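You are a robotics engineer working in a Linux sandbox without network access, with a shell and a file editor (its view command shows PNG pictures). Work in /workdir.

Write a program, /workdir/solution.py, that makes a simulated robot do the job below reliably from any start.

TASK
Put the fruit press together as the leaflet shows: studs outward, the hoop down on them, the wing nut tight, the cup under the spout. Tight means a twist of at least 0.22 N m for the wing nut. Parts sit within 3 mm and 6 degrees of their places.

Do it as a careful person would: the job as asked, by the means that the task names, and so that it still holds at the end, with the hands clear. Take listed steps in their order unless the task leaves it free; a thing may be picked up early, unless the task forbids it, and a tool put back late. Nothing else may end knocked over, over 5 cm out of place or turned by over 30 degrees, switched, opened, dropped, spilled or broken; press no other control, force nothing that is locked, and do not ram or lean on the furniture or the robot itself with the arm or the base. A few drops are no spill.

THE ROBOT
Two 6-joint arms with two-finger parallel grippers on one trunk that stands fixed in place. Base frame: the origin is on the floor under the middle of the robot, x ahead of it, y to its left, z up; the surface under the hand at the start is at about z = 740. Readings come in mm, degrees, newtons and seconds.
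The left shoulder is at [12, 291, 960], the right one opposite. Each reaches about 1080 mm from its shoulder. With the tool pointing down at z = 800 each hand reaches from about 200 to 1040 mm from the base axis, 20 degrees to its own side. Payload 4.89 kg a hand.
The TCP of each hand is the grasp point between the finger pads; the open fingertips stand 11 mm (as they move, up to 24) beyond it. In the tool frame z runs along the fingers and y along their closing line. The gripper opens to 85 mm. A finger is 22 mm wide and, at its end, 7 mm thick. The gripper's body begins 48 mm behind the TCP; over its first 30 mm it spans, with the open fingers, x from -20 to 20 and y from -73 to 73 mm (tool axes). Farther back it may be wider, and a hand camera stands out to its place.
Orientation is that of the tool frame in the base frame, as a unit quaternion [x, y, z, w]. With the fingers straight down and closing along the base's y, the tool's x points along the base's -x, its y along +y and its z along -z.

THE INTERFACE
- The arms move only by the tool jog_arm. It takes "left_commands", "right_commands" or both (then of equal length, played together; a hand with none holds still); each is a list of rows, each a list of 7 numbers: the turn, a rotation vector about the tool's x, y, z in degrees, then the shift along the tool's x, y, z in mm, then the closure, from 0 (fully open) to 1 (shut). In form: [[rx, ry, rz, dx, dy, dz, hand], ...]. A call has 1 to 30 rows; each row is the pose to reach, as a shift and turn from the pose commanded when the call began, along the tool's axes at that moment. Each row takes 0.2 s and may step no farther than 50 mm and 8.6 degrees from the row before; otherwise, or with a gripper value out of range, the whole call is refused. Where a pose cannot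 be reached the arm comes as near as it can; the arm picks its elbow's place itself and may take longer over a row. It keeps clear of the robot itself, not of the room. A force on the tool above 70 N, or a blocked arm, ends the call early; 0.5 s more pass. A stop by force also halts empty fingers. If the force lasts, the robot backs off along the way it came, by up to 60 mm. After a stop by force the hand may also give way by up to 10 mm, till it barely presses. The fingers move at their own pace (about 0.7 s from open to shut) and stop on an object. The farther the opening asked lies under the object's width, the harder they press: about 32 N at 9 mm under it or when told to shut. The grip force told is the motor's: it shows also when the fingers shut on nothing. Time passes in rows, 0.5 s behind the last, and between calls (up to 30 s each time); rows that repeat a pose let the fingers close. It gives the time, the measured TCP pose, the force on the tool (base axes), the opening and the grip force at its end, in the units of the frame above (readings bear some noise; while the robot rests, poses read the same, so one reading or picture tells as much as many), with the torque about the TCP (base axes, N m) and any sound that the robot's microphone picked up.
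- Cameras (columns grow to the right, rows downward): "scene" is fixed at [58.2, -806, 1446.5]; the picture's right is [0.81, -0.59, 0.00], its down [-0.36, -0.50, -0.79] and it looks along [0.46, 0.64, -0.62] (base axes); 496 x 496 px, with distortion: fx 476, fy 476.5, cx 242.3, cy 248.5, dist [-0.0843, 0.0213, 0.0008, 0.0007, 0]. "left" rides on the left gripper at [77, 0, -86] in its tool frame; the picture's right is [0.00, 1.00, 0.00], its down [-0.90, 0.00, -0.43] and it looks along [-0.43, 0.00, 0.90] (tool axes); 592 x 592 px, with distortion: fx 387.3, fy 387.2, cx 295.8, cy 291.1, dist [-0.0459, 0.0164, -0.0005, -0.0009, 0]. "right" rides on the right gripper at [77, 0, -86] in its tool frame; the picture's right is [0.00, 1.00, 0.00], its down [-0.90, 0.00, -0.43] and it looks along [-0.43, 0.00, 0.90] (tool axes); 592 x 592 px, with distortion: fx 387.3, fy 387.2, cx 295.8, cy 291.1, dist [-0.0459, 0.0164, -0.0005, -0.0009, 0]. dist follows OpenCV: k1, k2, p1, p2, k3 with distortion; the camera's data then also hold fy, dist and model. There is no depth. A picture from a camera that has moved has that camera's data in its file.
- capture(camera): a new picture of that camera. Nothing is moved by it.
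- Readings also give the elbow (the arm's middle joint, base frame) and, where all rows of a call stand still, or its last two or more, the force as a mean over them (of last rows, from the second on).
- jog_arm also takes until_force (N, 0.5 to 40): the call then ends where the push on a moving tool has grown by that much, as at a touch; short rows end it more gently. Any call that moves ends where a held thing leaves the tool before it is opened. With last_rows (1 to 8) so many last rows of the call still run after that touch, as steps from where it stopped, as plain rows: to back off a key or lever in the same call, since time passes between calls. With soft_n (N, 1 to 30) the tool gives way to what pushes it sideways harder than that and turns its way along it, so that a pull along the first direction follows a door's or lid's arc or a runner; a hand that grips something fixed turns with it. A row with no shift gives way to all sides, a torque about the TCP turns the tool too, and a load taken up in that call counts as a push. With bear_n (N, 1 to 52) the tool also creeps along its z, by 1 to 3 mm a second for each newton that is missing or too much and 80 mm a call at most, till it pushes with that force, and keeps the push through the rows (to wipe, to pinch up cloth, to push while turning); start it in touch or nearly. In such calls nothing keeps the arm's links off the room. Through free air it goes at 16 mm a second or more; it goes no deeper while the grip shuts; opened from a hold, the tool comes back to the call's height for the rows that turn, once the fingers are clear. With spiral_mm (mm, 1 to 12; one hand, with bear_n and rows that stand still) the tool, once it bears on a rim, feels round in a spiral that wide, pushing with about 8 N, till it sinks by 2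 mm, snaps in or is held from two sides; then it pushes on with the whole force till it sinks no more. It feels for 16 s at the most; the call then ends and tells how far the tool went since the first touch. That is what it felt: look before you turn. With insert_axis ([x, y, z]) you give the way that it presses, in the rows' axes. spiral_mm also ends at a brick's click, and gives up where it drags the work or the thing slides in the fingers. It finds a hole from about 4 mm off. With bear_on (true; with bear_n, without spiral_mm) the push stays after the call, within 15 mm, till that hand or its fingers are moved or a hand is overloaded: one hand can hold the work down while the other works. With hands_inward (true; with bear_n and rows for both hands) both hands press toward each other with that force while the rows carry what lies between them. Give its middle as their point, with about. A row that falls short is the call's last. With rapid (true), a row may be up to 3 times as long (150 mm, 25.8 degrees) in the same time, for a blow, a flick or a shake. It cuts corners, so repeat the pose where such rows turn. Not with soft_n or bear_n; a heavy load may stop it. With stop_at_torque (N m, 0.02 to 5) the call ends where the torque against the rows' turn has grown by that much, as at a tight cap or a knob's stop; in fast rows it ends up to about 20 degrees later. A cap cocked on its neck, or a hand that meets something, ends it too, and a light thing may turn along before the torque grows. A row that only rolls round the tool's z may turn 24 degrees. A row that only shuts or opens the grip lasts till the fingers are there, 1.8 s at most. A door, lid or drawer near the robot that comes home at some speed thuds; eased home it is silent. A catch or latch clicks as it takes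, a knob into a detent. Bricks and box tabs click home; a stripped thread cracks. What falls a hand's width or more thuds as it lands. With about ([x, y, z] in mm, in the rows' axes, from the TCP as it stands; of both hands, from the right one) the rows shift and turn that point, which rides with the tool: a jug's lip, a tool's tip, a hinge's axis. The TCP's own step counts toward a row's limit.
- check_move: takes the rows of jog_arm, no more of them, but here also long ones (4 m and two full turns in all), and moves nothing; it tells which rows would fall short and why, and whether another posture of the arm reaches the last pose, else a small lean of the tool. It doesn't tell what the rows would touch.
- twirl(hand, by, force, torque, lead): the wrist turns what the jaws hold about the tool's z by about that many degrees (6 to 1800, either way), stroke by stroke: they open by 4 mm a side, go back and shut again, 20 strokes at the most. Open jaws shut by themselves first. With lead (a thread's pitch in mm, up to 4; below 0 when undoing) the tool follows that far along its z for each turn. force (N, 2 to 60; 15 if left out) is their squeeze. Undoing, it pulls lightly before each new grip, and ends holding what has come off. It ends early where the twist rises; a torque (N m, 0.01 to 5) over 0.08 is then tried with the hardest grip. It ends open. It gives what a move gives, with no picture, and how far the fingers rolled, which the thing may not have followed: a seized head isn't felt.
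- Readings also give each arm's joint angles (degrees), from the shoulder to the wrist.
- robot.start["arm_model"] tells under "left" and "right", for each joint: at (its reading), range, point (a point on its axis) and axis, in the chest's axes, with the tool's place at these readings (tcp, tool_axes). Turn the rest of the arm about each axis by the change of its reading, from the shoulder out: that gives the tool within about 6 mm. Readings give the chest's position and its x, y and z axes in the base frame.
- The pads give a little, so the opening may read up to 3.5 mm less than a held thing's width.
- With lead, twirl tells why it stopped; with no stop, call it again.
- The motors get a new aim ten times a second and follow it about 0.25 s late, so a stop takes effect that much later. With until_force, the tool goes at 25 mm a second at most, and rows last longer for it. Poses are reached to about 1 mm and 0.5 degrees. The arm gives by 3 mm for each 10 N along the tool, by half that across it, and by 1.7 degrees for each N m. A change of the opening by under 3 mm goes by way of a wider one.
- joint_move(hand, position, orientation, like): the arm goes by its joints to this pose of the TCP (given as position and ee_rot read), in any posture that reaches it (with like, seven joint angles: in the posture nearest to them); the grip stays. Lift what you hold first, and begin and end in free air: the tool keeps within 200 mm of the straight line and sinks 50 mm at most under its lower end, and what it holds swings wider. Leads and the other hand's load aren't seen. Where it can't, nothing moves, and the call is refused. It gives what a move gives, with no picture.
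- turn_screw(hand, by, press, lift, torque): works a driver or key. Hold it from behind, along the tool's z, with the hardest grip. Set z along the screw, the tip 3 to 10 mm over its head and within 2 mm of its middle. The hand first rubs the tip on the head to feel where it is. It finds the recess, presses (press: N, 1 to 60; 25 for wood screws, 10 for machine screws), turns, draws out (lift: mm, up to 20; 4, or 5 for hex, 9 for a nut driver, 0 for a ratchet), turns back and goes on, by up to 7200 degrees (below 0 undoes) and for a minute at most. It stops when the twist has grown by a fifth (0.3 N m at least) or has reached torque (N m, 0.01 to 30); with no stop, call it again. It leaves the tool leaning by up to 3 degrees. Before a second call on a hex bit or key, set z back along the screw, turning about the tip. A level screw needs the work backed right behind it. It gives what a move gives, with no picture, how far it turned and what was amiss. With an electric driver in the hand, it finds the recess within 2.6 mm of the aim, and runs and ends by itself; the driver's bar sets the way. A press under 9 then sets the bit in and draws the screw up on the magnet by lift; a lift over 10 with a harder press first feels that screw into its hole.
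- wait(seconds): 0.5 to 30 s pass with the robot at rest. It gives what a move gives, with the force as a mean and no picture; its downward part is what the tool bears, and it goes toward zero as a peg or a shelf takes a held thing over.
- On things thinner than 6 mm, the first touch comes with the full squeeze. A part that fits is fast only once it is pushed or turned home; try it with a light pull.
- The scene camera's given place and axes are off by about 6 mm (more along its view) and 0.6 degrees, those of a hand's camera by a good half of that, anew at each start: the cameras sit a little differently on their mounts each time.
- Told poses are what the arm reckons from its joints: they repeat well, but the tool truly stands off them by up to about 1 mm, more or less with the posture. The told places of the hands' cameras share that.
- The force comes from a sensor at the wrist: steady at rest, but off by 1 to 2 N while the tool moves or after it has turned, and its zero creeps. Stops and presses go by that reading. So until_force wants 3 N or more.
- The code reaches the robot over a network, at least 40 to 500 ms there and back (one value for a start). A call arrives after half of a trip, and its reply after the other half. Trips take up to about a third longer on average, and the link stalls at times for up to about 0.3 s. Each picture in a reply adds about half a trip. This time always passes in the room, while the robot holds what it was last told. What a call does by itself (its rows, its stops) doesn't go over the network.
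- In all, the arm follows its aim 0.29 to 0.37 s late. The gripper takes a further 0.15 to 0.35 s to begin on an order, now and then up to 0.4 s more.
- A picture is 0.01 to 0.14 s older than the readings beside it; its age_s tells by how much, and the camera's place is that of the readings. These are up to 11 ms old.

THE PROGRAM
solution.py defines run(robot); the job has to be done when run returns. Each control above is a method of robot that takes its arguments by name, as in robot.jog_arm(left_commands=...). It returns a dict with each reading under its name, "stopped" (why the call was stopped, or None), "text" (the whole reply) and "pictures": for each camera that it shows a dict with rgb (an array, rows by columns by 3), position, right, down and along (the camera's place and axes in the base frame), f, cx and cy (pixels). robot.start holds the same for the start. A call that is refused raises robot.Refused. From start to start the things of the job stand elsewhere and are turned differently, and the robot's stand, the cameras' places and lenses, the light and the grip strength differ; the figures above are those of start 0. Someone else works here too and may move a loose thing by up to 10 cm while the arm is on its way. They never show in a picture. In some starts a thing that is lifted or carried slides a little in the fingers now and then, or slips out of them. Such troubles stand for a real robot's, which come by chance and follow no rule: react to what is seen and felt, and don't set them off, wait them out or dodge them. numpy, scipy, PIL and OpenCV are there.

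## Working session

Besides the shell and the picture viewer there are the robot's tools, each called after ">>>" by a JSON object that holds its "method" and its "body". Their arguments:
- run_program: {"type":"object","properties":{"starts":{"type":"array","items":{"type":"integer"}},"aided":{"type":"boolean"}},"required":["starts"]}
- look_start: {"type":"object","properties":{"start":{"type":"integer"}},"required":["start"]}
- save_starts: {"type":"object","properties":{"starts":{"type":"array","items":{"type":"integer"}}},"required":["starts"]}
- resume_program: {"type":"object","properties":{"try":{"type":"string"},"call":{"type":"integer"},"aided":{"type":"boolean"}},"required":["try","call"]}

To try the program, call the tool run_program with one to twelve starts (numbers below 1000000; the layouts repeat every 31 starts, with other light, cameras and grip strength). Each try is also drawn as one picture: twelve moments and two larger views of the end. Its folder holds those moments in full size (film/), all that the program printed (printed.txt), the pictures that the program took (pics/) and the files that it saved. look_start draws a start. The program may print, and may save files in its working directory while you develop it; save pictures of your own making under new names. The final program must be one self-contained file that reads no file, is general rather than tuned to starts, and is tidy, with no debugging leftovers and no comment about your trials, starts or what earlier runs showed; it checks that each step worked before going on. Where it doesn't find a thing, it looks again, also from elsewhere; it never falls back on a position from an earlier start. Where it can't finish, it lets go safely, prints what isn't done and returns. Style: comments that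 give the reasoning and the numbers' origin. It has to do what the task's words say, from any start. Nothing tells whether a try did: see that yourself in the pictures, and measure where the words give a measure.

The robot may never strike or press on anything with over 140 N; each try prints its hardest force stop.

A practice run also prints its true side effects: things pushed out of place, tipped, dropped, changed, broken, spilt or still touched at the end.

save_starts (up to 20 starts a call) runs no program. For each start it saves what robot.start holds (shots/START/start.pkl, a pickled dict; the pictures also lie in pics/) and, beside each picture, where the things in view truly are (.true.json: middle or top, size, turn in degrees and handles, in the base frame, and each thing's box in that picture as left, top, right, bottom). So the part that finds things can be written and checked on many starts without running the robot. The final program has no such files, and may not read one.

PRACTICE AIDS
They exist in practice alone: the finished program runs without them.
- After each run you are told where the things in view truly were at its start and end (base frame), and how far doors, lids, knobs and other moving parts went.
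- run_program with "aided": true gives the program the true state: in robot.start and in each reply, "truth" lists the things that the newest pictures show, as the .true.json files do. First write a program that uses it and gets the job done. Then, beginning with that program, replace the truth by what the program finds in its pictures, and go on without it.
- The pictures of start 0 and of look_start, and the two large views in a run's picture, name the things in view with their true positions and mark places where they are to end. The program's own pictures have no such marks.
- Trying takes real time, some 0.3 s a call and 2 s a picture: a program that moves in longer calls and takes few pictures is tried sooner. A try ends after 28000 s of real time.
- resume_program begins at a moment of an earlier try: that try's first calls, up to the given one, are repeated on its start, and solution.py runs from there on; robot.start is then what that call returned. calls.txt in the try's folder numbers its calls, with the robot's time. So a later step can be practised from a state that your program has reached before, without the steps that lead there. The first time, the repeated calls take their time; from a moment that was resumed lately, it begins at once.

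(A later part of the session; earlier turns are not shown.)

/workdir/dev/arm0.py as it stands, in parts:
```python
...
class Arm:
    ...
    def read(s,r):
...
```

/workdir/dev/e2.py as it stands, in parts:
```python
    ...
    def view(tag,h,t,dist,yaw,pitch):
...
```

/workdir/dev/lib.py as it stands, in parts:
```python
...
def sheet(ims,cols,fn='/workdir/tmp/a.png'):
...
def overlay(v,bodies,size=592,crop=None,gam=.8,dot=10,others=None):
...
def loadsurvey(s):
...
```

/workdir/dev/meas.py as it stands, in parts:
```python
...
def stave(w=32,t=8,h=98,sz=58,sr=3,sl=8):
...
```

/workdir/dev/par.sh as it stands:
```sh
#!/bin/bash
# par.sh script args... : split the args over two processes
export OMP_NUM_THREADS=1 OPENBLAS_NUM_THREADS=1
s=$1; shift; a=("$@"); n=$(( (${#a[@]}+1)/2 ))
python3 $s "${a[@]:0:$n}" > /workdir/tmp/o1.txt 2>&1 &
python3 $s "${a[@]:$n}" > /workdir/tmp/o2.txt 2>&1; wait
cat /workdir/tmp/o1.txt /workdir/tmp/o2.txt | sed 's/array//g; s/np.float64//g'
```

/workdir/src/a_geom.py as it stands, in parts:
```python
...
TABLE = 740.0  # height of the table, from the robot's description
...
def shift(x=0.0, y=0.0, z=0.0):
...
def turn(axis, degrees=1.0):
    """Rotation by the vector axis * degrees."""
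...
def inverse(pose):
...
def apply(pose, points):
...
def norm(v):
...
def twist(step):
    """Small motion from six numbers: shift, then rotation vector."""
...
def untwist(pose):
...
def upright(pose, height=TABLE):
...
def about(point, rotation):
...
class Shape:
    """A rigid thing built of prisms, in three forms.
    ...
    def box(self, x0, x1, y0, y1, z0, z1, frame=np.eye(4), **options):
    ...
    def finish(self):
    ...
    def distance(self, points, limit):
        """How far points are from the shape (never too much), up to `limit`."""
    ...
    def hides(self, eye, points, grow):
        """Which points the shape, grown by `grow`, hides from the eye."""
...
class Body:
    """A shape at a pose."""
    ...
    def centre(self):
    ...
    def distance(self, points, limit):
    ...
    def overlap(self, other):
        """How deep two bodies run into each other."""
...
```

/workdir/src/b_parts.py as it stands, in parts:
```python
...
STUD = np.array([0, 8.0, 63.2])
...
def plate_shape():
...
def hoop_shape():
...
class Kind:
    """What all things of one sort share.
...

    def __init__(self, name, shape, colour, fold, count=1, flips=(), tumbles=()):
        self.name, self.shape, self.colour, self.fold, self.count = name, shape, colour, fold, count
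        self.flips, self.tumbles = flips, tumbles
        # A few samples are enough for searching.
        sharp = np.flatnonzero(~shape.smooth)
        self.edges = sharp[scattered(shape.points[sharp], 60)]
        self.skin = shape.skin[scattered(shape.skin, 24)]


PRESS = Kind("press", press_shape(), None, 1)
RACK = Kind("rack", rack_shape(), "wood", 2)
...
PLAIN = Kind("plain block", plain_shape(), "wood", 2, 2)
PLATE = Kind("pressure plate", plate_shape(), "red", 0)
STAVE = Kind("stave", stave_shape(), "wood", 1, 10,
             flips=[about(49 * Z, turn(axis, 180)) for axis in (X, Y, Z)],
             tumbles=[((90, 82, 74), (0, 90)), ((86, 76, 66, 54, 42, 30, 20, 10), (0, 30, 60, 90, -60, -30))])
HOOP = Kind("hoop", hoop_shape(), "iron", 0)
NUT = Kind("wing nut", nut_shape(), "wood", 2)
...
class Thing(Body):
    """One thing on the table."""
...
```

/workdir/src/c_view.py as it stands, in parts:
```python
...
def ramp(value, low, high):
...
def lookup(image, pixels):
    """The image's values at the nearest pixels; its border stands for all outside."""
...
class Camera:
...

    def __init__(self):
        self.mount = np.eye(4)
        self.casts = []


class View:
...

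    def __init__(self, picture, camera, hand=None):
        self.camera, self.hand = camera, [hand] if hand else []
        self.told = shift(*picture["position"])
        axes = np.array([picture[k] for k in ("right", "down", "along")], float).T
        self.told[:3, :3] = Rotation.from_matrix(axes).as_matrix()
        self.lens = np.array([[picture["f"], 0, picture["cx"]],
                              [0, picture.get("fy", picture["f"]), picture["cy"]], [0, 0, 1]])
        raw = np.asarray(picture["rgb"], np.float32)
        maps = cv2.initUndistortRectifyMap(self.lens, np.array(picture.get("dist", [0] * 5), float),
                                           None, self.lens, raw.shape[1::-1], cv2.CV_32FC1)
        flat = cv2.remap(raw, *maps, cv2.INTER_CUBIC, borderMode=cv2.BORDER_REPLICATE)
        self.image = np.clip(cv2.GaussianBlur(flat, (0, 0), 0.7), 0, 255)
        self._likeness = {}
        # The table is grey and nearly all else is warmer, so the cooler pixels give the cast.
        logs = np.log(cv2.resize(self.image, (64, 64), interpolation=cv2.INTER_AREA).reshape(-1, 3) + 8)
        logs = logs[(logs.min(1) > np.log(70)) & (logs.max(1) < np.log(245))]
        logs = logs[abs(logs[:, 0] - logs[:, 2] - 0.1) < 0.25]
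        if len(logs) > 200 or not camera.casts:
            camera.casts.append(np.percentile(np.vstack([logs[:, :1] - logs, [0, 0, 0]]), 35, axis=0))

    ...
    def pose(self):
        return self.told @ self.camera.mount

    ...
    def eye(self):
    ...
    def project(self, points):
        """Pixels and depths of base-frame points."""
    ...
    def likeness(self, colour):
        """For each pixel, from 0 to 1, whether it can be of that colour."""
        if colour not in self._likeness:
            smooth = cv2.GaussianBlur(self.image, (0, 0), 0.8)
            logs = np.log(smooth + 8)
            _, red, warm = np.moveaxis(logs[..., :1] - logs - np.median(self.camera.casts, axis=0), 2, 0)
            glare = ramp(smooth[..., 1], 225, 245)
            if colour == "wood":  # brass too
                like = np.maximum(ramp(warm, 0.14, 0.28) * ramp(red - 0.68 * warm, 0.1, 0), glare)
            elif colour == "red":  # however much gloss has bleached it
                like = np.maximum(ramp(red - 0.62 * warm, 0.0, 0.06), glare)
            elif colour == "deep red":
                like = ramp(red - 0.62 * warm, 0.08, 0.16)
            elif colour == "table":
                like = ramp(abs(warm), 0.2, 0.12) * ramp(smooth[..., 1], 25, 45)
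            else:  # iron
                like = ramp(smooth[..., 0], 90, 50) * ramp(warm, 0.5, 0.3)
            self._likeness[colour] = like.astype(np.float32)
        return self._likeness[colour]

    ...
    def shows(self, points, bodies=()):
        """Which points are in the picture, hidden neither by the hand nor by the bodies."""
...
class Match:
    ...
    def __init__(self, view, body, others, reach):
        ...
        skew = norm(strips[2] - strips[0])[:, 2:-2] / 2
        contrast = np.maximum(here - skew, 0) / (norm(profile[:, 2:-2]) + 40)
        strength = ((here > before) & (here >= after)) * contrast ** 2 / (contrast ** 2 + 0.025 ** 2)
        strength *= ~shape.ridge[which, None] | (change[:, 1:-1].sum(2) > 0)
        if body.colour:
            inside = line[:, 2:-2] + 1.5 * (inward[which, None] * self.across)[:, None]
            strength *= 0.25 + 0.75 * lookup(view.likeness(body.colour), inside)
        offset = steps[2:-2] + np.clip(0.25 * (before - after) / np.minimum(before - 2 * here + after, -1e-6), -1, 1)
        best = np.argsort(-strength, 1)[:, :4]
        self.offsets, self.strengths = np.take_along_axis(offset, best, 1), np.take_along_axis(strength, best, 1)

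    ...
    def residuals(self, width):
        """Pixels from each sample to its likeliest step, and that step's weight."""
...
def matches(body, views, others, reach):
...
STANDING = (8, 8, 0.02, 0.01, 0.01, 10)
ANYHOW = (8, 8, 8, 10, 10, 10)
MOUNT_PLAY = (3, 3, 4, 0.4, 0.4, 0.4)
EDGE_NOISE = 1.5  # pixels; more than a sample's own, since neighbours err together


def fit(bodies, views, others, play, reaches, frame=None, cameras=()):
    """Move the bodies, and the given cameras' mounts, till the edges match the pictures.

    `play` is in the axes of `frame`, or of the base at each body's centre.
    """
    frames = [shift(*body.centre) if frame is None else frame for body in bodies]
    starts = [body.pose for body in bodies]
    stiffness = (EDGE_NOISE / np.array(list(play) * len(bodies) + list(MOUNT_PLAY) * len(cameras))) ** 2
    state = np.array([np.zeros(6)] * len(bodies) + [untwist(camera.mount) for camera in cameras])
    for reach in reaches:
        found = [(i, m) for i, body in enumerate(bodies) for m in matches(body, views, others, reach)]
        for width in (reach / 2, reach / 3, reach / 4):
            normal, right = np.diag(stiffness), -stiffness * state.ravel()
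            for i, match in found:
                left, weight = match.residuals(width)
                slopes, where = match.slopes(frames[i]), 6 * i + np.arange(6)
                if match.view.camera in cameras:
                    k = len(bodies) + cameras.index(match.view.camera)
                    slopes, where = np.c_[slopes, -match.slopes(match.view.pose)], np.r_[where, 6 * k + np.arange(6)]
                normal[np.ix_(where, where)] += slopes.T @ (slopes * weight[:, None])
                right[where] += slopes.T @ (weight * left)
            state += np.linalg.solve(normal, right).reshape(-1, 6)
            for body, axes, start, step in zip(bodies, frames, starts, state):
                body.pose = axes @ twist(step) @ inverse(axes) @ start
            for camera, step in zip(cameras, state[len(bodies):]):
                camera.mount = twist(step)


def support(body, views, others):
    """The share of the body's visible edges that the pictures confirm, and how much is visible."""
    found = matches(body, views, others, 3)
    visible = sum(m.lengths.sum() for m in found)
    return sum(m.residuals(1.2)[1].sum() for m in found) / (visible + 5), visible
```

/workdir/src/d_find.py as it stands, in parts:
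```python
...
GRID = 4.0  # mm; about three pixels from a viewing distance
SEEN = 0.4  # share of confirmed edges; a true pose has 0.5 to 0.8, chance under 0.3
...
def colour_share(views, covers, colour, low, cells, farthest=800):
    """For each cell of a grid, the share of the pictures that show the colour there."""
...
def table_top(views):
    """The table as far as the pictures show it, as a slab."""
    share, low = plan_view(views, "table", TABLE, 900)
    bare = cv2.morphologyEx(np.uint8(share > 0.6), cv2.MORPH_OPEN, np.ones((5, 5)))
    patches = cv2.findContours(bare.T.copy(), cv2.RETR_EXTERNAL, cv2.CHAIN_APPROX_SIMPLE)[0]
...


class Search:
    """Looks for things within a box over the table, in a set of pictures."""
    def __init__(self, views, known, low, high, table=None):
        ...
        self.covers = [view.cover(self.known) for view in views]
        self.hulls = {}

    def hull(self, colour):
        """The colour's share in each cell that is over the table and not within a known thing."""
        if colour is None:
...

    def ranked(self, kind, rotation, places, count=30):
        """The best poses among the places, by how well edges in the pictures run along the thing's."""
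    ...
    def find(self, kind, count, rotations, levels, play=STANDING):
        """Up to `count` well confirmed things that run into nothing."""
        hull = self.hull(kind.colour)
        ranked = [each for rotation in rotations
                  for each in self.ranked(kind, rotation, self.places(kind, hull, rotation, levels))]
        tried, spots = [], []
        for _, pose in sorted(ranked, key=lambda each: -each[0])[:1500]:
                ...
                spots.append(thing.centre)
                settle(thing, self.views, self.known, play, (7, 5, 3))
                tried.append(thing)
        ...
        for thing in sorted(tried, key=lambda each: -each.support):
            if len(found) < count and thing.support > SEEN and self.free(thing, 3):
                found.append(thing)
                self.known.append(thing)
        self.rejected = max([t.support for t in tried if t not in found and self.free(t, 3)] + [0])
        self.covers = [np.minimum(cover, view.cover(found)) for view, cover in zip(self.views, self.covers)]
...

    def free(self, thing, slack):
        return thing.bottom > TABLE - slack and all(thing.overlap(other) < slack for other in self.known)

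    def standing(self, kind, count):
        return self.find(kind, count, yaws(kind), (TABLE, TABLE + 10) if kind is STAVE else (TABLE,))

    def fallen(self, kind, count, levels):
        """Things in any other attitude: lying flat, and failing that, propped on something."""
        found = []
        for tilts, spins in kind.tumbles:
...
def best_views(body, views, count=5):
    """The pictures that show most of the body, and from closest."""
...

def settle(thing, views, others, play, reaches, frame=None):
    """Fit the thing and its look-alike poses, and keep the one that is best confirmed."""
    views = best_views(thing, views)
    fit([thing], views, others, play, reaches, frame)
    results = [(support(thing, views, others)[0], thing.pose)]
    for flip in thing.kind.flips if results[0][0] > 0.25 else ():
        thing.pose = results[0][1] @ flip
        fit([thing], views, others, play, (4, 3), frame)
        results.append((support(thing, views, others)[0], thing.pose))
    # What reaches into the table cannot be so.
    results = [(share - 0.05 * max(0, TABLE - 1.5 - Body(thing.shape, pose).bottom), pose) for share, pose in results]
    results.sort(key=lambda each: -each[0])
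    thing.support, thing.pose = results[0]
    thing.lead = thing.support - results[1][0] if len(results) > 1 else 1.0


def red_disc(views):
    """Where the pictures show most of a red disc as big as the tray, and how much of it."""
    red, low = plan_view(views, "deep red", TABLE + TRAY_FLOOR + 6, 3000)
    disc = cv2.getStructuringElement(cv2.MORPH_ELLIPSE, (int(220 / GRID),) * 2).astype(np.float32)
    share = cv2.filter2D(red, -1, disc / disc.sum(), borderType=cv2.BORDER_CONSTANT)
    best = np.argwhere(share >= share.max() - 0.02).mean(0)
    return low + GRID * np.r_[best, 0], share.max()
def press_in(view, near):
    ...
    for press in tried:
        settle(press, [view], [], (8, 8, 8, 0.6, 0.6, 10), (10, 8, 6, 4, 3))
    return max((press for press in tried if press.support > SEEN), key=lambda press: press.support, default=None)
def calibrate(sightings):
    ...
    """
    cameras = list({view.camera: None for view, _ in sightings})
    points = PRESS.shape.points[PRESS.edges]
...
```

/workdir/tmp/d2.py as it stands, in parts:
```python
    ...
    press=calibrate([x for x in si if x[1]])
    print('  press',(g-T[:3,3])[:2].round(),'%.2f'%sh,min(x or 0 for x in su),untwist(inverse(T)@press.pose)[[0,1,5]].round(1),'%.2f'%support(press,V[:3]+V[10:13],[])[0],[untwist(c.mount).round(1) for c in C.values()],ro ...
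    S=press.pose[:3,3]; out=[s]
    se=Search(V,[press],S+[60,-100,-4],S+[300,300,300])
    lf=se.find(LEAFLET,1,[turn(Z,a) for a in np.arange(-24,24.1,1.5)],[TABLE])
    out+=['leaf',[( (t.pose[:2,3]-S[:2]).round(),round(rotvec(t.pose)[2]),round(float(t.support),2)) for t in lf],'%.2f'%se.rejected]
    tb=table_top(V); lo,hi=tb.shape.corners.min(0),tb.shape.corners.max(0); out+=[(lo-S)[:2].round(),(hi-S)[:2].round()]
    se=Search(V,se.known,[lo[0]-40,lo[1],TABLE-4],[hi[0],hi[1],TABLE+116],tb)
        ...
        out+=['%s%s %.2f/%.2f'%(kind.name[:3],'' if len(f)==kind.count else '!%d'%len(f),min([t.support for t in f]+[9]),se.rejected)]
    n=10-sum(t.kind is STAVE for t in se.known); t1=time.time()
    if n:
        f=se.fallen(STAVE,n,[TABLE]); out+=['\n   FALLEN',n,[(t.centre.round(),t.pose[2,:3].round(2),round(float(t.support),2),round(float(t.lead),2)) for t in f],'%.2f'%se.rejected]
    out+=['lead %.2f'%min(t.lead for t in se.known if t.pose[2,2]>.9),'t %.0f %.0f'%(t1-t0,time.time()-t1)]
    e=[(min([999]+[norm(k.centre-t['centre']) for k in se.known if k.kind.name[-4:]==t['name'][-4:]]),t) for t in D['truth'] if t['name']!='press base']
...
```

```bash
cd /workdir
python3 - <<'E'
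s=open('src/c_view.py').read()
s=s.replace('''    def __init__(self):
        self.mount = np.eye(4)
        self.casts = []
''','''    play = (3, 3, 5, 0.3, 0.3, 0.3)  # how far it may sit off, from the robot's description

    def __init__(self):
        self.correction = np.eye(4)
        self.casts = []
''')
s=s.replace('''    def __init__(self, picture, camera, hand=None):
''','''    play = (0.5, 0.5, 0.5, 0.06, 0.06, 0.06)  # how far the arm may stand off what it tells

    def __init__(self, picture, camera, hand=None):
        self.correction = np.eye(4)
''')
s=s.replace("self.told @ self.camera.mount","self.told @ self.camera.correction @ self.correction")
s=s.replace('''        best = np.argsort(-strength, 1)[:, :4]
''','''        self.profile = cv2.GaussianBlur(cv2.dilate(strength, np.ones((1, 3))), (7, 1), 1.2) * self.lengths[:, None]
        best = np.argsort(-strength, 1)[:, :5]
''')
a=s.index('MOUNT_PLAY = '); b=s.index('def support(')
s=s[:a]+'''EDGE_NOISE = 1.5  # pixels; more than a sample's own, since neighbours err together
DICE = np.random.default_rng(0).normal(size=(600, 6)) * np.linspace(0, 1, 600)[:, None] ** 0.3


def hunt(found, frame, play, reach):
    """The small motion that puts most samples on steps, by trial: descent gets caught on parallel edges."""
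    slopes = np.vstack([match.slopes(frame) for match in found])
    every = len(slopes) // 500 + 1
    slopes, profile = slopes[::every], np.vstack([match.profile for match in found])[::every]
    rows, middle = np.arange(len(slopes)), profile.shape[1] // 2
    best = np.zeros((6, 6))
    for pixels in (reach / 3, reach / 5, reach / 9, reach / 16):
        scatter = np.linalg.inv(slopes.T @ slopes / len(slopes) / pixels ** 2 + np.diag(1 / np.square(play)))
        steps = np.tile(best, (len(DICE) // 6, 1)) + DICE @ np.linalg.cholesky(scatter).T
        steps = np.vstack([best, steps])
        columns = np.clip(2 * steps @ slopes.T + middle + 0.5, 0, 2 * middle).astype(int)
        best = steps[np.argsort(norm(steps / play) ** 2 - profile[rows, columns].sum(1))[:6]]
    return best[0]


def fit(bodies, views, others, play, reaches, frame=None, adjust=()):
    """Move the bodies, and the cameras and views in `adjust`, till the edges match the pictures.

    `play` is in the axes of `frame`, or of the base at each body's centre.
    `reaches` tell, round by round, within how many pixels edges are sought.
    """
    frames = [shift(*body.centre) if frame is None else frame for body in bodies]
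    starts = [body.pose for body in bodies]
    stiffness = (EDGE_NOISE / np.ravel([play] * len(bodies) + [each.play for each in adjust])) ** 2
    state = np.array([np.zeros(6)] * len(bodies) + [untwist(each.correction) for each in adjust])

    def update():
        for body, axes, start, step in zip(bodies, frames, starts, state):
            body.pose = axes @ twist(step) @ inverse(axes) @ start
        for each, step in zip(adjust, state[len(bodies):]):
            each.correction = twist(step)

    for reach in reaches:
        found = [(i, m) for i, body in enumerate(bodies) for m in matches(body, views, others, reach)]
        if reach > 4 and len(state) == 1 and found:
            state += hunt([match for _, match in found], frames[0], play, reach)
            update()
            reach = 4
        for width in (reach / 2, reach / 3, reach / 4):
            normal, right = np.diag(stiffness), -stiffness * state.ravel()
            for i, match in found:
                left, weight = match.residuals(width)
                owners = [len(bodies) + k for k, each in enumerate(adjust) if each in (match.view, match.view.camera)]
                slopes = np.hstack([match.slopes(frames[i])] + [-match.slopes(match.view.pose) for _ in owners])
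                where = np.ravel([6 * k + np.arange(6) for k in [i] + owners])
                normal[np.ix_(where, where)] += slopes.T @ (slopes * weight[:, None])
                right[where] += slopes.T @ (weight * left)
            state += np.linalg.solve(normal, right).reshape(-1, 6)
            update()


'''+s[b:]
open('src/c_view.py','w').write(s)
s=open('src/d_find.py').read()
a=s.index('    cameras = list({view.camera')
s=s[:a]+'''    views = [view for view, _ in sightings]
    adjust = with_cameras(views)
    plays = np.ravel([STANDING] + [each.play for each in adjust])
    points = PRESS.shape.points[PRESS.edges]
    seen = np.array([view.project(apply(press.pose, points))[0] for view, press in sightings])
    start = upright(sightings[0][1].pose)
    press = Thing(PRESS, start)

    def misfit(steps):
        press.pose = start @ twist(steps[:6])
        for each, step in zip(adjust, steps[6:].reshape(-1, 6)):
            each.correction = twist(step)
        errors = [view.project(apply(press.pose, points))[0] for view in views] - seen
        return np.r_[errors.ravel() / EDGE_NOISE, steps / plays]

    misfit(least_squares(misfit, 0 * plays, x_scale=plays).x)
    fit([press], views, [], STANDING, (4, 3), adjust=adjust)
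    return press


def with_cameras(views):
    return list({view.camera: None for view in views}) + views
'''
s=s.replace("(10, 8, 6, 4, 3))","(10, 6, 3))").replace("play, (7, 5, 3))","play, (7, 3))").replace("play, (4, 3), frame)","play, (5, 3), frame)")
s=s.replace('''        return thing.bottom > TABLE - slack and all(thing.overlap(other) < slack for other in self.known)''','''        return thing.bottom > TABLE - slack and all(
            thing.overlap(other) < slack and norm(thing.centre - other.centre) > 8 for other in self.known)''')
open('src/d_find.py','w').write(s)
s=open('tmp/d2.py').read()
s=s.replace("c.mount","c.correction")
s=s.replace("    print('  press'","    fit([press],V,[],STANDING,(6,4,3),adjust=with_cameras(V))\n    if 0: print('  press'")
s=s.replace("    n=10-sum","    m0=[untwist(c.correction) for c in C.values()]; K=[t for t in se.known if t.kind is not LEAFLET]; fit(K,V,K,STANDING,(4,3),adjust=with_cameras(V)); out+=['\\n   sight %.2f'%min(x or 0 for x in su),untwist(inverse(T)@press.pose)[[0,1,5]].round(1),'dm',np.abs([untwist(c.correction)-m for c,m in zip(C.values(),m0)]).max(0),'nudge',np.std([untwist(v.correction) for v in V],0)]\n    n=10-sum")
s=s.replace("out+=[(lo-S)[:2].round(),(hi-S)[:2].round()]","").replace("if t.pose[2,2]>.9","if t.pose[2,2]>.9 and t.kind is STAVE")
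open('tmp/d2.py','w').write(s)
E
timeout 560 dev/par.sh tmp/d2.py 0 1 6 8 10 12 26 28
```

```text
0 leaf [(([166., 104.]), -6, 0.73)] 0.64 hoo 0.73/0.00 pre 0.77/0.00 cup 0.66/0.46 rac 0.60/0.00 hal 0.66/0.00 pla 0.74/0.65 not 0.69/0.20 sta 0.65/0.63 win 0.66/0.00 
   sight 0.68 [-0.3 -0.5 -0.3] dm [0.15 0.2  0.39 0.05 0.01 0.02] nudge [0.24 0.28 0.37 0.04 0.03 0.02] lead 0.03 t 36 0 err 0.5
1 leaf [(([243., 123.]), -1, 0.53)] 0.38 hoo 0.70/0.00 pre 0.72/0.00 cup 0.75/0.26 rac 0.50/0.25 hal 0.66/0.28 pla 0.72/0.70 not 0.43/0.15 sta 0.60/0.60 win 0.66/0.11 
   sight 0.59 [-0.1 -0.6  0.4] dm [0.1  0.5  0.19 0.11 0.   0.05] nudge [0.31 0.33 0.37 0.08 0.04 0.05] lead 0.00 t 27 0 err 0.9 (61.3, 'stave', 0)
6 leaf [] 0.33 hoo 0.56/0.00 pre 0.68/0.00 cup 0.60/0.29 rac 0.56/0.00 hal 0.60/0.00 pla 0.64/0.60 not 0.63/0.26 sta 0.51/0.31 win 0.60/0.00 
   sight 0.00 [-0.8 -0.3 -0.3] dm [0.17 0.67 0.31 0.09 0.03 0.05] nudge [0.23 0.22 0.28 0.03 0.03 0.03] lead 0.00 t 35 0 err 1.0 (7.3, 'stave', 0)
8 leaf [] 0.38 hoo 0.68/0.00 pre 0.76/0.00 cup 0.69/0.34 rac 0.64/0.00 hal 0.65/0.00 pla 0.76/0.69 not 0.71/0.28 sta!8 0.55/0.32 win 0.45/0.00 
   sight 0.72 [ 0.6  0.7 -0.1] dm [0.21 0.29 0.29 0.06 0.02 0.04] nudge [0.33 0.28 0.2  0.04 0.04 0.04] 
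   FALLEN 2 [(([772., 376., 747.]), ([-0.03, -0.99,  0.12]), 0.8, 0.09), (([865., 401., 748.]), ([ 0.01,  1.  , -0.  ]), 0.68, 0.11)] 0.57 lead 0.06 t 31 14 err 1.3 (7.0, 'stave', 0)
10 leaf [] 0.32 hoo 0.67/0.00 pre 0.85/0.00 cup 0.74/0.26 rac 0.64/0.00 hal 0.76/0.00 pla 0.83/0.73 not 0.78/0.33 sta 0.56/0.46 win 0.67/0.00 
   sight 0.43 [ 0.  -2.3  0.3] dm [0.34 0.5  0.19 0.05 0.02 0.01] nudge [0.43 0.33 0.23 0.06 0.05 0.06] lead 0.04 t 36 0 err 2.2 (3.0, 'stave', 0) (68.7, 'stave', 75) (2.5, 'stave', 0) (2.7, 'stave', 0) (2.7, ' hoop', 0)
12 leaf [(([145., 117.]), 0, 0.46)] 0.37 hoo 0.74/0.00 pre 0.75/0.00 cup 0.72/0.47 rac 0.62/0.00 hal 0.68/0.00 pla 0.77/0.66 not 0.74/0.28 sta 0.56/0.50 win 0.69/0.22 
   sight 0.74 [ 0.4 -0.7 -0. ] dm [0.15 0.38 0.35 0.03 0.02 0.03] nudge [0.34 0.27 0.4  0.05 0.03 0.03] lead 0.05 t 33 0 err 1.3 (5.0, 'stave', 0) (91.0, 'stave', 84)
26 leaf [(([165., 132.]), -4, 0.5)] 0.49 hoo 0.63/0.00 pre!0 9.00/0.00 cup 0.64/0.37 rac 0.57/0.00 hal 0.63/0.00 pla 0.65/0.60 not 0.64/0.32 sta!9 0.52/0.39 win 0.59/0.21 
   sight 0.55 [-0.  -0.6 -0. ] dm [0.14 0.3  0.24 0.05 0.03 0.02] nudge [0.36 0.32 0.39 0.03 0.03 0.02] 
   FALLEN 1 [(([315., 165., 752.]), ([ 0.05, -0.98,  0.21]), 0.73, 0.05)] 0.00 lead 0.01 t 33 16 err 0.6 (6.0, 'stave', 0)
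28 leaf [(([177., 127.]), -2, 0.5)] 0.39 hoo 0.71/0.00 pre 0.75/0.00 cup 0.72/0.44 rac 0.63/0.00 hal 0.75/0.00 pla 0.81/0.70 not 0.74/0.45 sta 0.46/0.39 win 0.76/0.00 
   sight 0.55 [ 0.2 -0.9  0.5] dm [0.13 0.24 0.26 0.08 0.02 0.03] nudge [0.37 0.35 0.3  0.04 0.03 0.01] lead 0.00 t 30 0 err 0.7 (56.8, 'stave', 90) (41.7, 'stave', 90)
```

```bash
cd /workdir && cat >> dev/lib.py <<'E'
KINDS={k.name:k for k in list(globals().values()) if isinstance(k,Kind)}
def loadworld(s):
    D,C,V=loadsurvey(s); W=pickle.load(open(f'/workdir/tmp/world{s}.pkl','rb'))
    for h in C: C[h].correction=W['mounts'][h]
    return D,C,V,[Thing(KINDS[n],p) for n,p in W['things']]
E
cat > tmp/d4.py <<'E'
exec(open('/workdir/dev/lib.py').read())
ims=[]
for s in sys.argv[1:]:
    D,C,V,K=loadworld(s)
    for t in K:
        if t.kind is STAVE:
            d,tt=min(((norm(t.centre-x['centre']),x) for x in D['truth'] if 'stave' in x['name']),key=lambda a:a[0])
            if d>4:
                vs=best_views(t,V); print(s,t.centre.round(),round(t.pose[2,2]),tt['centre'],len(vs),[np.round(support(t,[v],K),2) for v in vs])
                ims+=[overlay(v,[t],250,np.r_[t.centre,60],others=K) for v in (vs*3)[:3]]
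sheet(ims,6)
E
python3 tmp/d4.py 1 6 8 10 12 26 28 | sed 's/array//g'
```

```text
1 [1248. -357.  799.] 1 [601.0, 104.0, 789.0] 0 []
6 [807. 382. 789.] -1 [805.0, 375.0, 789.0] 5 [([ 0.38, 60.58]), ([ 0.51, 45.69]), ([ 0.46, 82.38]), ([  0.51, 100.2 ]), ([ 0.6 , 70.04])]
8 [703. 705. 789.] -1 [698.0, 700.0, 789.0] 5 [([ 0.6 , 56.24]), ([ 0.56, 81.55]), ([  0.58, 100.38]), ([ 0.66, 81.7 ]), ([ 0.53, 56.66])]
10 [ 272. -660.  789.] -1 [397.0, 73.0, 789.0] 1 [([ 0.56, 56.98])]
12 [297. 738. 789.] -1 [295.0, 733.0, 789.0] 3 [([ 0.63, 43.74]), ([  0.63, 102.71]), ([ 0.72, 82.61])]
12 [1049.  100.  789.] -1 [636.0, 405.0, 789.0] 2 [([ 0.56, 48.24]), ([0., 0.])]
26 [406. 572. 789.] -1 [405.0, 566.0, 789.0] 4 [([ 0.51, 64.77]), ([ 0.49, 88.52]), ([ 0.63, 77.9 ]), ([ 0.46, 72.24])]
28 [ 495. -728.  799.] 1 [558.0, -59.0, 789.0] 1 [([ 0.46, 79.37])]
28 [ 475. -684.  799.] -1 [558.0, -59.0, 789.0] 1 [([ 0.4 , 96.73])]
```

View /workdir/tmp/a.png

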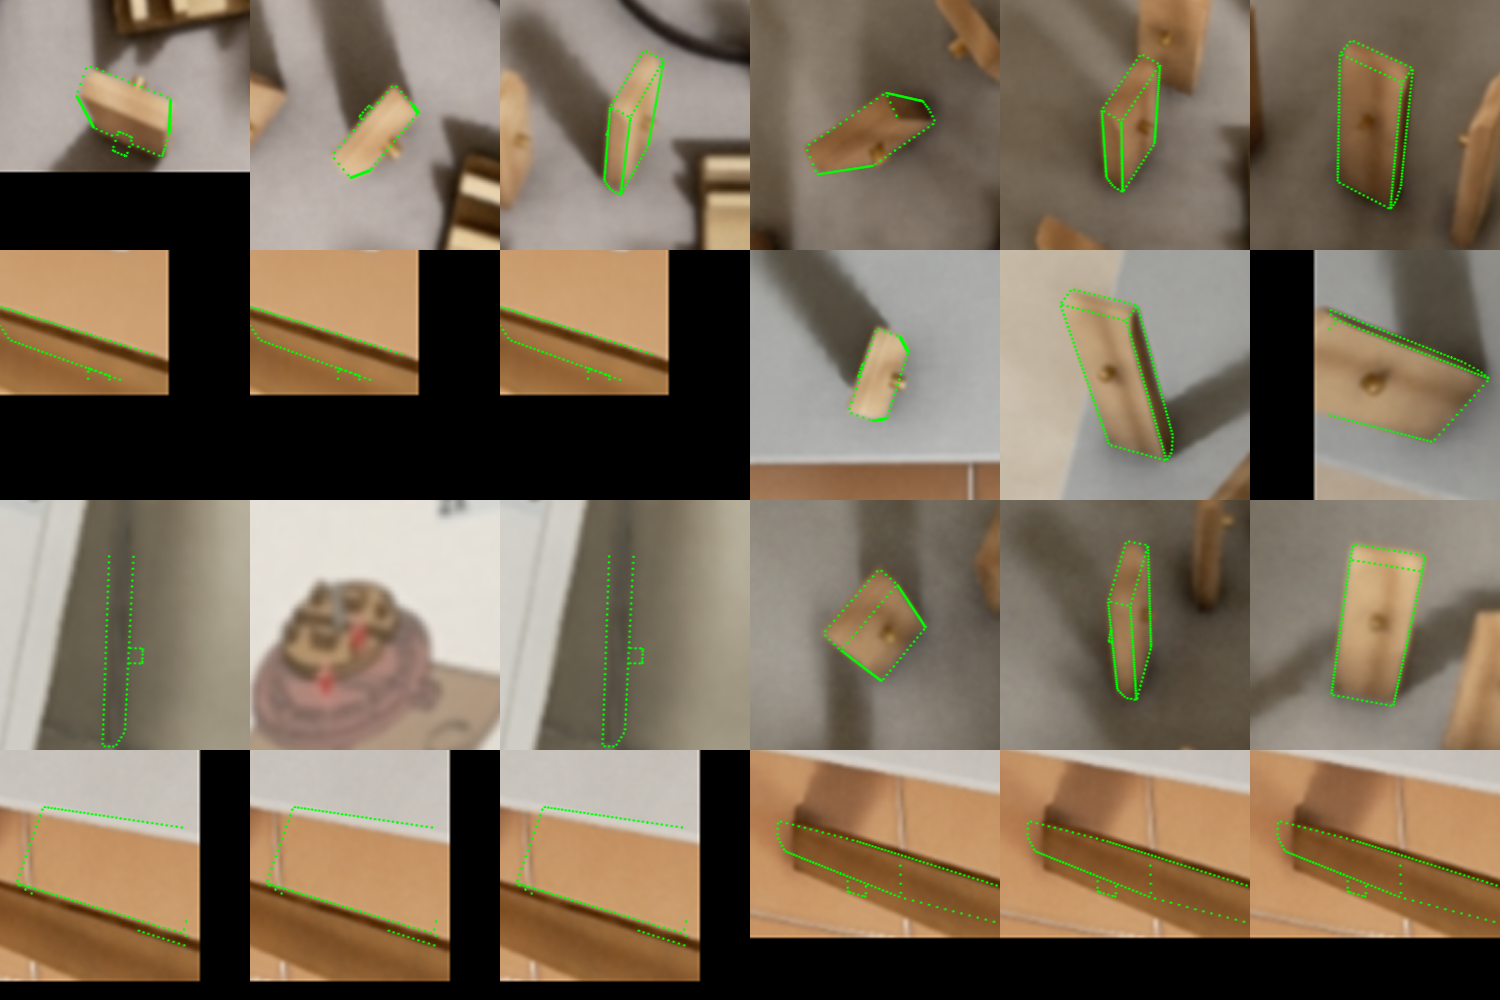

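```bash
cd /workdir && cat > tmp/d5.py <<'E'
exec(open('/workdir/dev/lib.py').read())
def ev(pose,view,others):
    spots=STUD+np.array([(x,y,z) for x in (-1.5,0,1.5) for y in (-2,0,2) for z in (-1.5,0,1.5)])
    seen=view.shows(apply(pose,spots),others)&~PLANK.hides(apply(inverse(pose),view.eye),spots,.8)
    if seen.sum()<12: return None
    px=[view.project(apply(pose,spots[seen]+k*Z))[0] for k in (0,-11,11)]
    c=[np.log(lookup(view.image,p)+10) for p in px]
    d=np.minimum(norm(c[0]-c[1]),norm(c[0]-c[2]))*lookup(view.likeness('wood'),px[0])
    y=[(x[:,1]-x[:,2])-(x[:,0]-x[:,1]) for x in c]
    return d.mean(),np.minimum(y[0]-y[1],y[0]-y[2]).mean(),y[0].mean()
PLANK=Shape(20).box(-15.7,15.7,-4.9,4.9,0,94).finish()
A=[[],[]];ims=[]
for s in sys.argv[1:]:
    D,C,V,K=loadworld(s)
    for t in K:
        if t.kind is STAVE and t.pose[2,2]>.9 and min(norm(t.centre-x['centre']) for x in D['truth'] if 'stave' in x['name'])<3.1:
            for v in best_views(t,V):
                for i,f in enumerate([np.eye(4)]+STAVE.flips):
                    e=ev(t.pose@f,v,[k for k in K if k is not t])
                    if e: A[i>0].append(e)
    if s in ('1','12','26'): ims+=[overlay(V[i],[k for k in K if k.kind is LEAFLET],400) for i in (5,14)]
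for a in A: print(len(a),'\n',np.percentile(a,[1,5,25,50,75,95,99],axis=0).T.round(3))
sheet(ims,3)
E
python3 tmp/d5.py 0 1 6 8 10 12 26 28
```

```text
182 
 [[ 0.12  0.16  0.31  0.49  0.68  1.01  1.61]
 [-0.09 -0.05  0.01  0.09  0.15  0.22  0.27]
 [ 0.08  0.12  0.23  0.29  0.33  0.41  0.46]]
544 
 [[ 0.    0.    0.04  0.1   0.18  0.38  0.59]
 [-0.1  -0.07 -0.03 -0.01 -0.    0.01  0.02]
 [-0.02  0.    0.05  0.1   0.13  0.21  0.25]]
```

View /workdir/tmp/a.png

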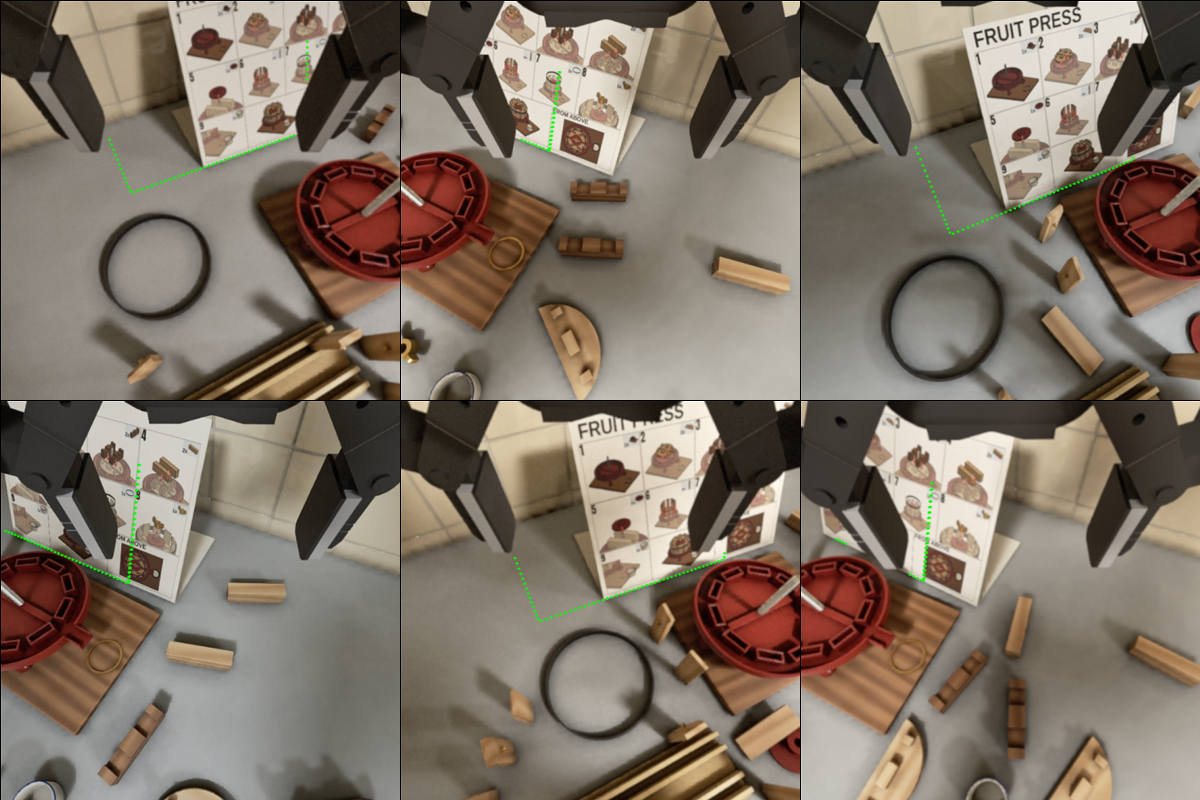

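```bash
cd /workdir && python3 - <<'E'
s=open('src/c_view.py').read()
a=s.index('            glare = ramp'); b=s.index('            self._likeness[colour] = like')
s=s[:a]+'''            if colour == "wood":  # brass too, and whatever glare has bleached
                like = ramp(warm, 0.14, 0.28) * ramp(red - 0.68 * warm, 0.1, 0)
                like = np.maximum(like, ramp(smooth[..., 1], 225, 245))
            elif colour == "red":
                like = ramp(red - 0.62 * warm, 0.08, 0.16)
            else:
                like = ramp(abs(warm), 0.2, 0.12) * ramp(smooth[..., 1], 25, 45)
'''+s[b:]
a=s.index('def support(')
s=s[:a]+'''def support(body, views, others):
    """The share of the body's visible edges that is confirmed, and by how many pictures."""
    counts = np.reshape([(m.residuals(1.2)[1].sum(), m.lengths.sum()) for m in matches(body, views, others, 3)], (-1, 2))
    return counts[:, 0].sum() / (counts[:, 1].sum() + 5), np.sum(counts[:, 0] > 0.3 * counts[:, 1] + 5)


def stud_evidence(stave, view, others):
    """From -1 to 1: whether the picture shows a stud where this pose has it.

    The grain runs along a stave, so only the stud differs from what lies
    11 mm above and below it; and brass is yellower than the wood.
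    """
    spots = STUD + 1.7 * np.array(list(itertools.product((-1, 0, 1), repeat=3)))
    seen = view.shows(apply(stave.pose, spots), [b for b in others if b is not stave] + [Body(PLANK, stave.pose)])
    if seen.mean() < 0.45:
        return 0.0
    logs = np.log([lookup(view.image, view.project(apply(stave.pose, spots[seen] + k * Z))[0]) + 10
                   for k in (0, -11, 11)])
    warm = lookup(view.likeness("wood"), view.project(apply(stave.pose, spots[seen]))[0])
    contrast = np.mean(norm(logs[0] - logs[1:]).min(0) * warm)
    yellow = logs @ [-1, 2, -1]
    yellower = (yellow[0] - yellow[1:]).min(0).mean()
    return min(1, ramp(contrast, 0.12, 0.45) + ramp(yellower, 0, 0.05) + ramp(yellow[0].mean(), 0.15, 0.28) - 1)
'''
open('src/c_view.py','w').write(s)
s=open('src/b_parts.py').read()
s=s.replace('plate_shape(), "red"','plate_shape(), None').replace('hoop_shape(), "iron"','hoop_shape(), None')
s=s.replace('''PRESS = Kind(''','''PLANK = Shape(20).box(-15.7, 15.7, -4.9, 4.9, 0, 94).finish()  # a stave without its stud
PRESS = Kind(''')
open('src/b_parts.py','w').write(s)
s=open('src/d_find.py').read()
s=s.replace('"deep red"','"red"').replace('"table", TABLE','"grey", TABLE')
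a=s.index('    def hull('); b=s.index('    def ranked(')
s=s[:a]+'''    def hull(self):
        """The share of wood colour in each cell that is over the table and not within a known thing."""
        if self.wood is None:
            self.wood = colour_share(self.views, self.covers, "wood", self.low, self.cells)
        cells = np.argwhere(self.wood > 0.3)
        points = self.low + GRID * cells
        taken = self.table.distance(points, 50) > 40
        for body in self.known:
            taken |= body.distance(points, 0) < -2
        self.wood[tuple(cells[taken].T)] = 0

    def places(self, kind, rotation, level):
        """Where the thing can be, turned that way and standing on that level."""
        height = level - apply(rotation, kind.shape.corners)[:, 2].min()
        if kind.colour is None:
            places = np.r_[self.low[:2], height] + GRID * np.argwhere(np.ones((*self.cells[:2], 1)))
            return places[self.table.distance(places, 50) < 0]
        skin = apply(rotation, kind.skin)
        layer = max(0, int(round((height + skin[0, 2] - self.low[2]) / GRID)))
        places = np.r_[self.low[:2] - skin[0, :2], height] + GRID * np.argwhere(self.wood[:, :, layer:layer + 1] > 0.45)
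        lack = np.zeros(len(places))
        for n, point in enumerate(skin):
            cell = np.clip(np.round((places + point - self.low) / GRID).astype(int), 0, self.cells - 1)
            lack += 1 - self.wood[tuple(cell.T)]
            keep = lack < 0.7 + 0.17 * n
            places, lack = places[keep], lack[keep]
        return places

'''+s[b:]
s=s.replace("        self.hulls = {}\n","        self.wood = None\n")
s=s.replace('''        hull = self.hull(kind.colour)
        ranked = [each for rotation in rotations
                  for each in self.ranked(kind, rotation, self.places(kind, hull, rotation, levels))]
''','''        if kind.colour:
            self.hull()
        ranked = [each for rotation in rotations for level in levels
                  for each in self.ranked(kind, rotation, self.places(kind, rotation, level))]
''')
s=s.replace("thing.support > SEEN and self.free(thing, 3)","thing.support > SEEN and thing.witnesses > 1 and self.free(thing, 3)")
s=s.replace("if t not in found and self.free(t, 3)]","if t not in found and t.witnesses>1 and self.free(t, 3)]")
a=s.index('    def free('); b=s.index('    def standing(')
s=s[:a]+'''    def free(self, thing, slack):
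        """Whether the thing can be there: within nothing, and borne by something."""
        if thing.bottom < TABLE - slack or self.table.distance(thing.centre[None], 50)[0] > 5:
            return False
        if any(thing.overlap(other) > slack or norm(thing.centre - other.centre) < 8 for other in self.known):
            return False
        return thing.bottom < TABLE + 2 * slack or any(o.distance(thing.cloud, 9).min() < 2 * slack for o in self.known)

'''+s[b:]
a=s.index('def settle('); b=s.index('def red_disc')
s=s[:a]+'''def settle(thing, views, others, play, reaches, frame=None):
    """Fit the thing to the pictures; of a stave, try all four ways round."""
    views = best_views(thing, views)
    fit([thing], views, others, play, reaches, frame)
    thing.support, thing.witnesses = support(thing, views, others)
    if thing.kind is STAVE and thing.support > 0.25:
        first, results = thing.pose, []
        for k, flip in enumerate(STAVE_FLIPS):
            thing.pose = first @ flip
            if k:
                fit([thing], views, others, play, (5, 3), frame)
            share, witnesses = support(thing, views, others)
            # Earlier evidence speaks for the way it was; and a stud cannot be in the table.
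            merit = (10 * share + sum(stud_evidence(thing, view, others) for view in views)
                     + (k == 0) * min(thing.lead, 3) - 0.5 * max(0, TABLE - 1.5 - thing.bottom))
            results.append((merit, share, witnesses, thing.pose))
        results.sort(key=lambda each: -each[0])
        _, thing.support, thing.witnesses, thing.pose = results[0]
        thing.lead = results[0][0] - results[1][0]


'''+s[b:]
open('src/d_find.py','w').write(s)
s=open('src/b_parts.py').read()
s=s.replace('''             flips=[about(49 * Z, turn(axis, 180)) for axis in (X, Y, Z)],
''','').replace("count=1, flips=(), tumbles","count=1, tumbles").replace("self.flips, self.tumbles = flips, tumbles","self.tumbles = tumbles")
s=s.replace('''PRESS = Kind(''','''STAVE_FLIPS = [np.eye(4)] + [about(49 * Z, turn(axis, 180)) for axis in (X, Y, Z)]
PRESS = Kind(''')
open('src/b_parts.py','w').write(s)
s=open('tmp/d2.py').read()
s=s.replace("se=Search(V,[press],S+[60,-100,-4],S+[300,300,300])","se=Search(V,[press],S+[100,-200,0],S+[320,200,0],table_top(V))")
s=s.replace("'\\n   sight %.2f'%min(x or 0 for x in su),untwist(inverse(T)@press.pose)[[0,1,5]].round(1),'dm',np.abs([untwist(c.correction)-m for c,m in zip(C.values(),m0)]).max(0),'nudge',np.std([untwist(v.correction) for v in V],0)","untwist(inverse(T)@press.pose)[[0,1,5]].round(1)")
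open('tmp/d2.py','w').write(s)
E
timeout 575 dev/par.sh tmp/d2.py 0 1 2 3 6 7 8 10 12 13 16 19 24 26 27 28
```

```text
(no output)
```

```bash
cd /workdir && pkill -f d2.py; cat tmp/o1.txt tmp/o2.txt | sed 's/array//g; s/np.float64//g'
```

```text
0 leaf [(([165.,  94.]), -6, 0.83)] 0.64 hoo 0.75/0.42 pre 0.77/0.51 cup 0.67/0.50 rac 0.61/0.00 hal 0.66/0.00 pla 0.74/0.65 not 0.69/0.00 sta 0.65/0.30 win 0.66/0.00 [-0.3 -0.5 -0.3] lead 2.10 t 41 0 err 0.5
1 leaf [(([241., -38.]), -1, 0.8)] 0.68 hoo 0.70/0.39 pre 0.73/0.48 cup 0.75/0.43 rac 0.50/0.00 hal 0.66/0.00 pla 0.72/0.70 not 0.43/0.00 sta 0.60/0.00 win 0.66/0.00 [-0.1 -0.6  0.4] lead 0.92 t 36 0 err 0.9
2 leaf [(([171.,   1.]), 3, 0.87)] 0.68 hoo 0.69/0.39 pre 0.72/0.45 cup 0.74/0.55 rac 0.56/0.00 hal 0.65/0.00 pla 0.74/0.67 not 0.73/0.37 sta 0.54/0.00 win 0.69/0.00 [-0.1 -0.1  0.3] lead 2.76 t 36 0 err 0.6
3 leaf [(([212.,  15.]), -3, 0.84)] 0.66 hoo 0.73/0.47 pre 0.75/0.49 cup 0.73/0.55 rac 0.62/0.00 hal 0.69/0.00 pla 0.74/0.67 not 0.69/0.00 sta 0.61/0.00 win 0.62/0.00 [ 0.3  0.2 -0.3] lead 2.34 t 37 0 err 0.5
6 leaf [(([ 191., -123.]), 7, 0.78)] 0.50 hoo 0.62/0.40 pre 0.68/0.00 cup 0.60/0.31 rac 0.56/0.00 hal 0.60/0.00 pla 0.65/0.60 not 0.63/0.00 sta 0.51/0.31 win 0.60/0.00 [-0.8 -0.4 -0.3] lead 1.37 t 44 0 err 1.0
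7 leaf [(([220.,  28.]), 7, 0.81)] 0.67 hoo 0.72/0.37 pre 0.82/0.50 cup 0.71/0.55 rac 0.68/0.00 hal 0.72/0.00 pla 0.68/0.66 not 0.73/0.00 sta!7 0.61/0.00 win 0.69/0.00 [-0.5 -0.5 -0. ] 
   FALLEN 3 [(([735., 443., 752.]), ([-0.08, -0.97,  0.21]), 0.81, 0.06)] 0.00 lead 3.28 t 38 140 err 0.7 (150.4, 'stave', 0) (93.4, 'stave', 0)
8 leaf [(([ 183., -110.]), -7, 0.87)] 0.57 hoo 0.72/0.51 pre 0.77/0.00 cup 0.69/0.48 rac 0.64/0.00 hal 0.65/0.00 pla 0.76/0.69 not 0.71/0.00 sta!6 0.55/0.31 win 0.45/0.00 [ 0.6  0.7 -0.1] 
   FALLEN 4 [(([772., 376., 747.]), ([-0.03, -0.99,  0.11]), 0.81, 0.84), (([865., 401., 748.]), ([ 0.01,  1.  , -0.  ]), 0.68, 7.56), (([636., 592., 764.]), ([-1.  , -0.08,  0.  ]), 0.57, 0.12), (([637., 442., 771.]), ([-0.99, -0.11, -0.  ]), 0.49, 0.04)] 0.00 lead 2.71 t 39 20 err 1.3 (76.0, 'stave', 0) (55.2, 'stave', 0)
10 leaf [(([ 179., -123.]), 8, 0.86)] 0.63 hoo 0.69/0.44 pre 0.85/0.00 cup 0.74/0.27 rac 0.64/0.00 hal 0.76/0.00 pla 0.83/0.73 not 0.79/0.33 sta!9 0.58/0.31 win 0.67/0.00 [ 0.  -2.3  0.3] 
   FALLEN 1 [(([434., 435., 772.]), ([ 1.  , -0.02,  0.05]), 0.61, 0.09)] 0.00 lead 0.82 t 48 31 err 2.3 (3.0, 'stave', 0) (68.7, 'stave', 75) (2.5, 'stave', 0) (2.6, 'stave', 0) (2.7, ' hoop', 0)
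12 leaf [(([145.,   2.]), 0, 0.89)] 0.69 hoo 0.75/0.44 pre 0.77/0.28 cup 0.72/0.56 rac 0.62/0.00 hal 0.68/0.00 pla 0.77/0.66 not 0.74/0.35 sta!9 0.61/0.00 win 0.69/0.00 [ 0.4 -0.7 -0. ] 
   FALLEN 1 [(([477., 458., 747.]), ([-0.02, -0.99,  0.12]), 0.86, 0.97)] 0.00 lead 1.72 t 42 24 err 1.2
13 leaf [(([ 210., -106.]), 4, 0.8)] 0.58 hoo 0.75/0.42 pre 0.81/0.00 cup 0.69/0.41 rac 0.64/0.00 hal 0.69/0.00 pla 0.72/0.66 not 0.72/0.00 sta!7 0.60/0.00 win 0.59/0.00 [-1.1 -0.9 -0.4] 
   FALLEN 3 [(([673., 511., 747.]), ([-0.03, -0.99,  0.12]), 0.83, 0.81), (([684., 445., 748.]), ([-0.02,  1.  , -0.  ]), 0.78, 7.25), (([585., 361., 773.]), ([-0.98, -0.05,  0.18]), 0.53, 0.2)] 0.00 lead 1.19 t 41 180 err 1.1 (118.0, 'stave', 0)
16 leaf [(([209., -45.]), 7, 0.82)] 0.58 hoo 0.71/0.27 pre 0.68/0.00 cup 0.69/0.22 rac 0.56/0.00 hal 0.69/0.00 pla 0.75/0.61 not 0.67/0.00 sta!9 0.48/0.00 win 0.64/0.00 [ 0.4  0.6 -0.5] 
   FALLEN 1 [(([687., 544., 771.]), ([ 1.  , -0.06, -0.05]), 0.58, 0.39)] 0.00 lead 2.41 t 38 15 err 0.8 (84.1, 'stave', 0)
19 leaf [(([219.,  20.]), -1, 0.83)] 0.63 hoo 0.75/0.47 pre 0.81/0.52 cup 0.70/0.60 rac 0.64/0.00 hal 0.70/0.00 pla 0.79/0.67 not 0.77/0.00 sta!8 0.66/0.33 win 0.69/0.00 [-0.9 -0.2 -0.1] 
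   FALLEN 2 [(([586., 388., 767.]), ([-1.  ,  0.07,  0.02]), 0.54, 0.2), (([587., 507., 774.]), ([-0.97, -0.06,  0.22]), 0.5, 1.28)] 0.00 lead 1.02 t 39 122 err 0.8 (94.3, 'stave', 0) (37.2, 'stave', 90)
24 leaf [(([217., -84.]), 10, 0.82)] 0.74 hoo 0.76/0.44 pre 0.80/0.00 cup 0.68/0.41 rac 0.63/0.00 hal 0.64/0.00 pla 0.81/0.69 not 0.75/0.00 sta!9 0.55/0.31 win 0.69/0.00 [ 0.3 -1.1  0. ] 
   FALLEN 1 [(([591., 590., 772.]), ([ 1.  ,  0.08, -0.04]), 0.61, 0.05)] 0.00 lead 2.89 t 42 21 err 1.3 (77.5, 'stave', 90)
```

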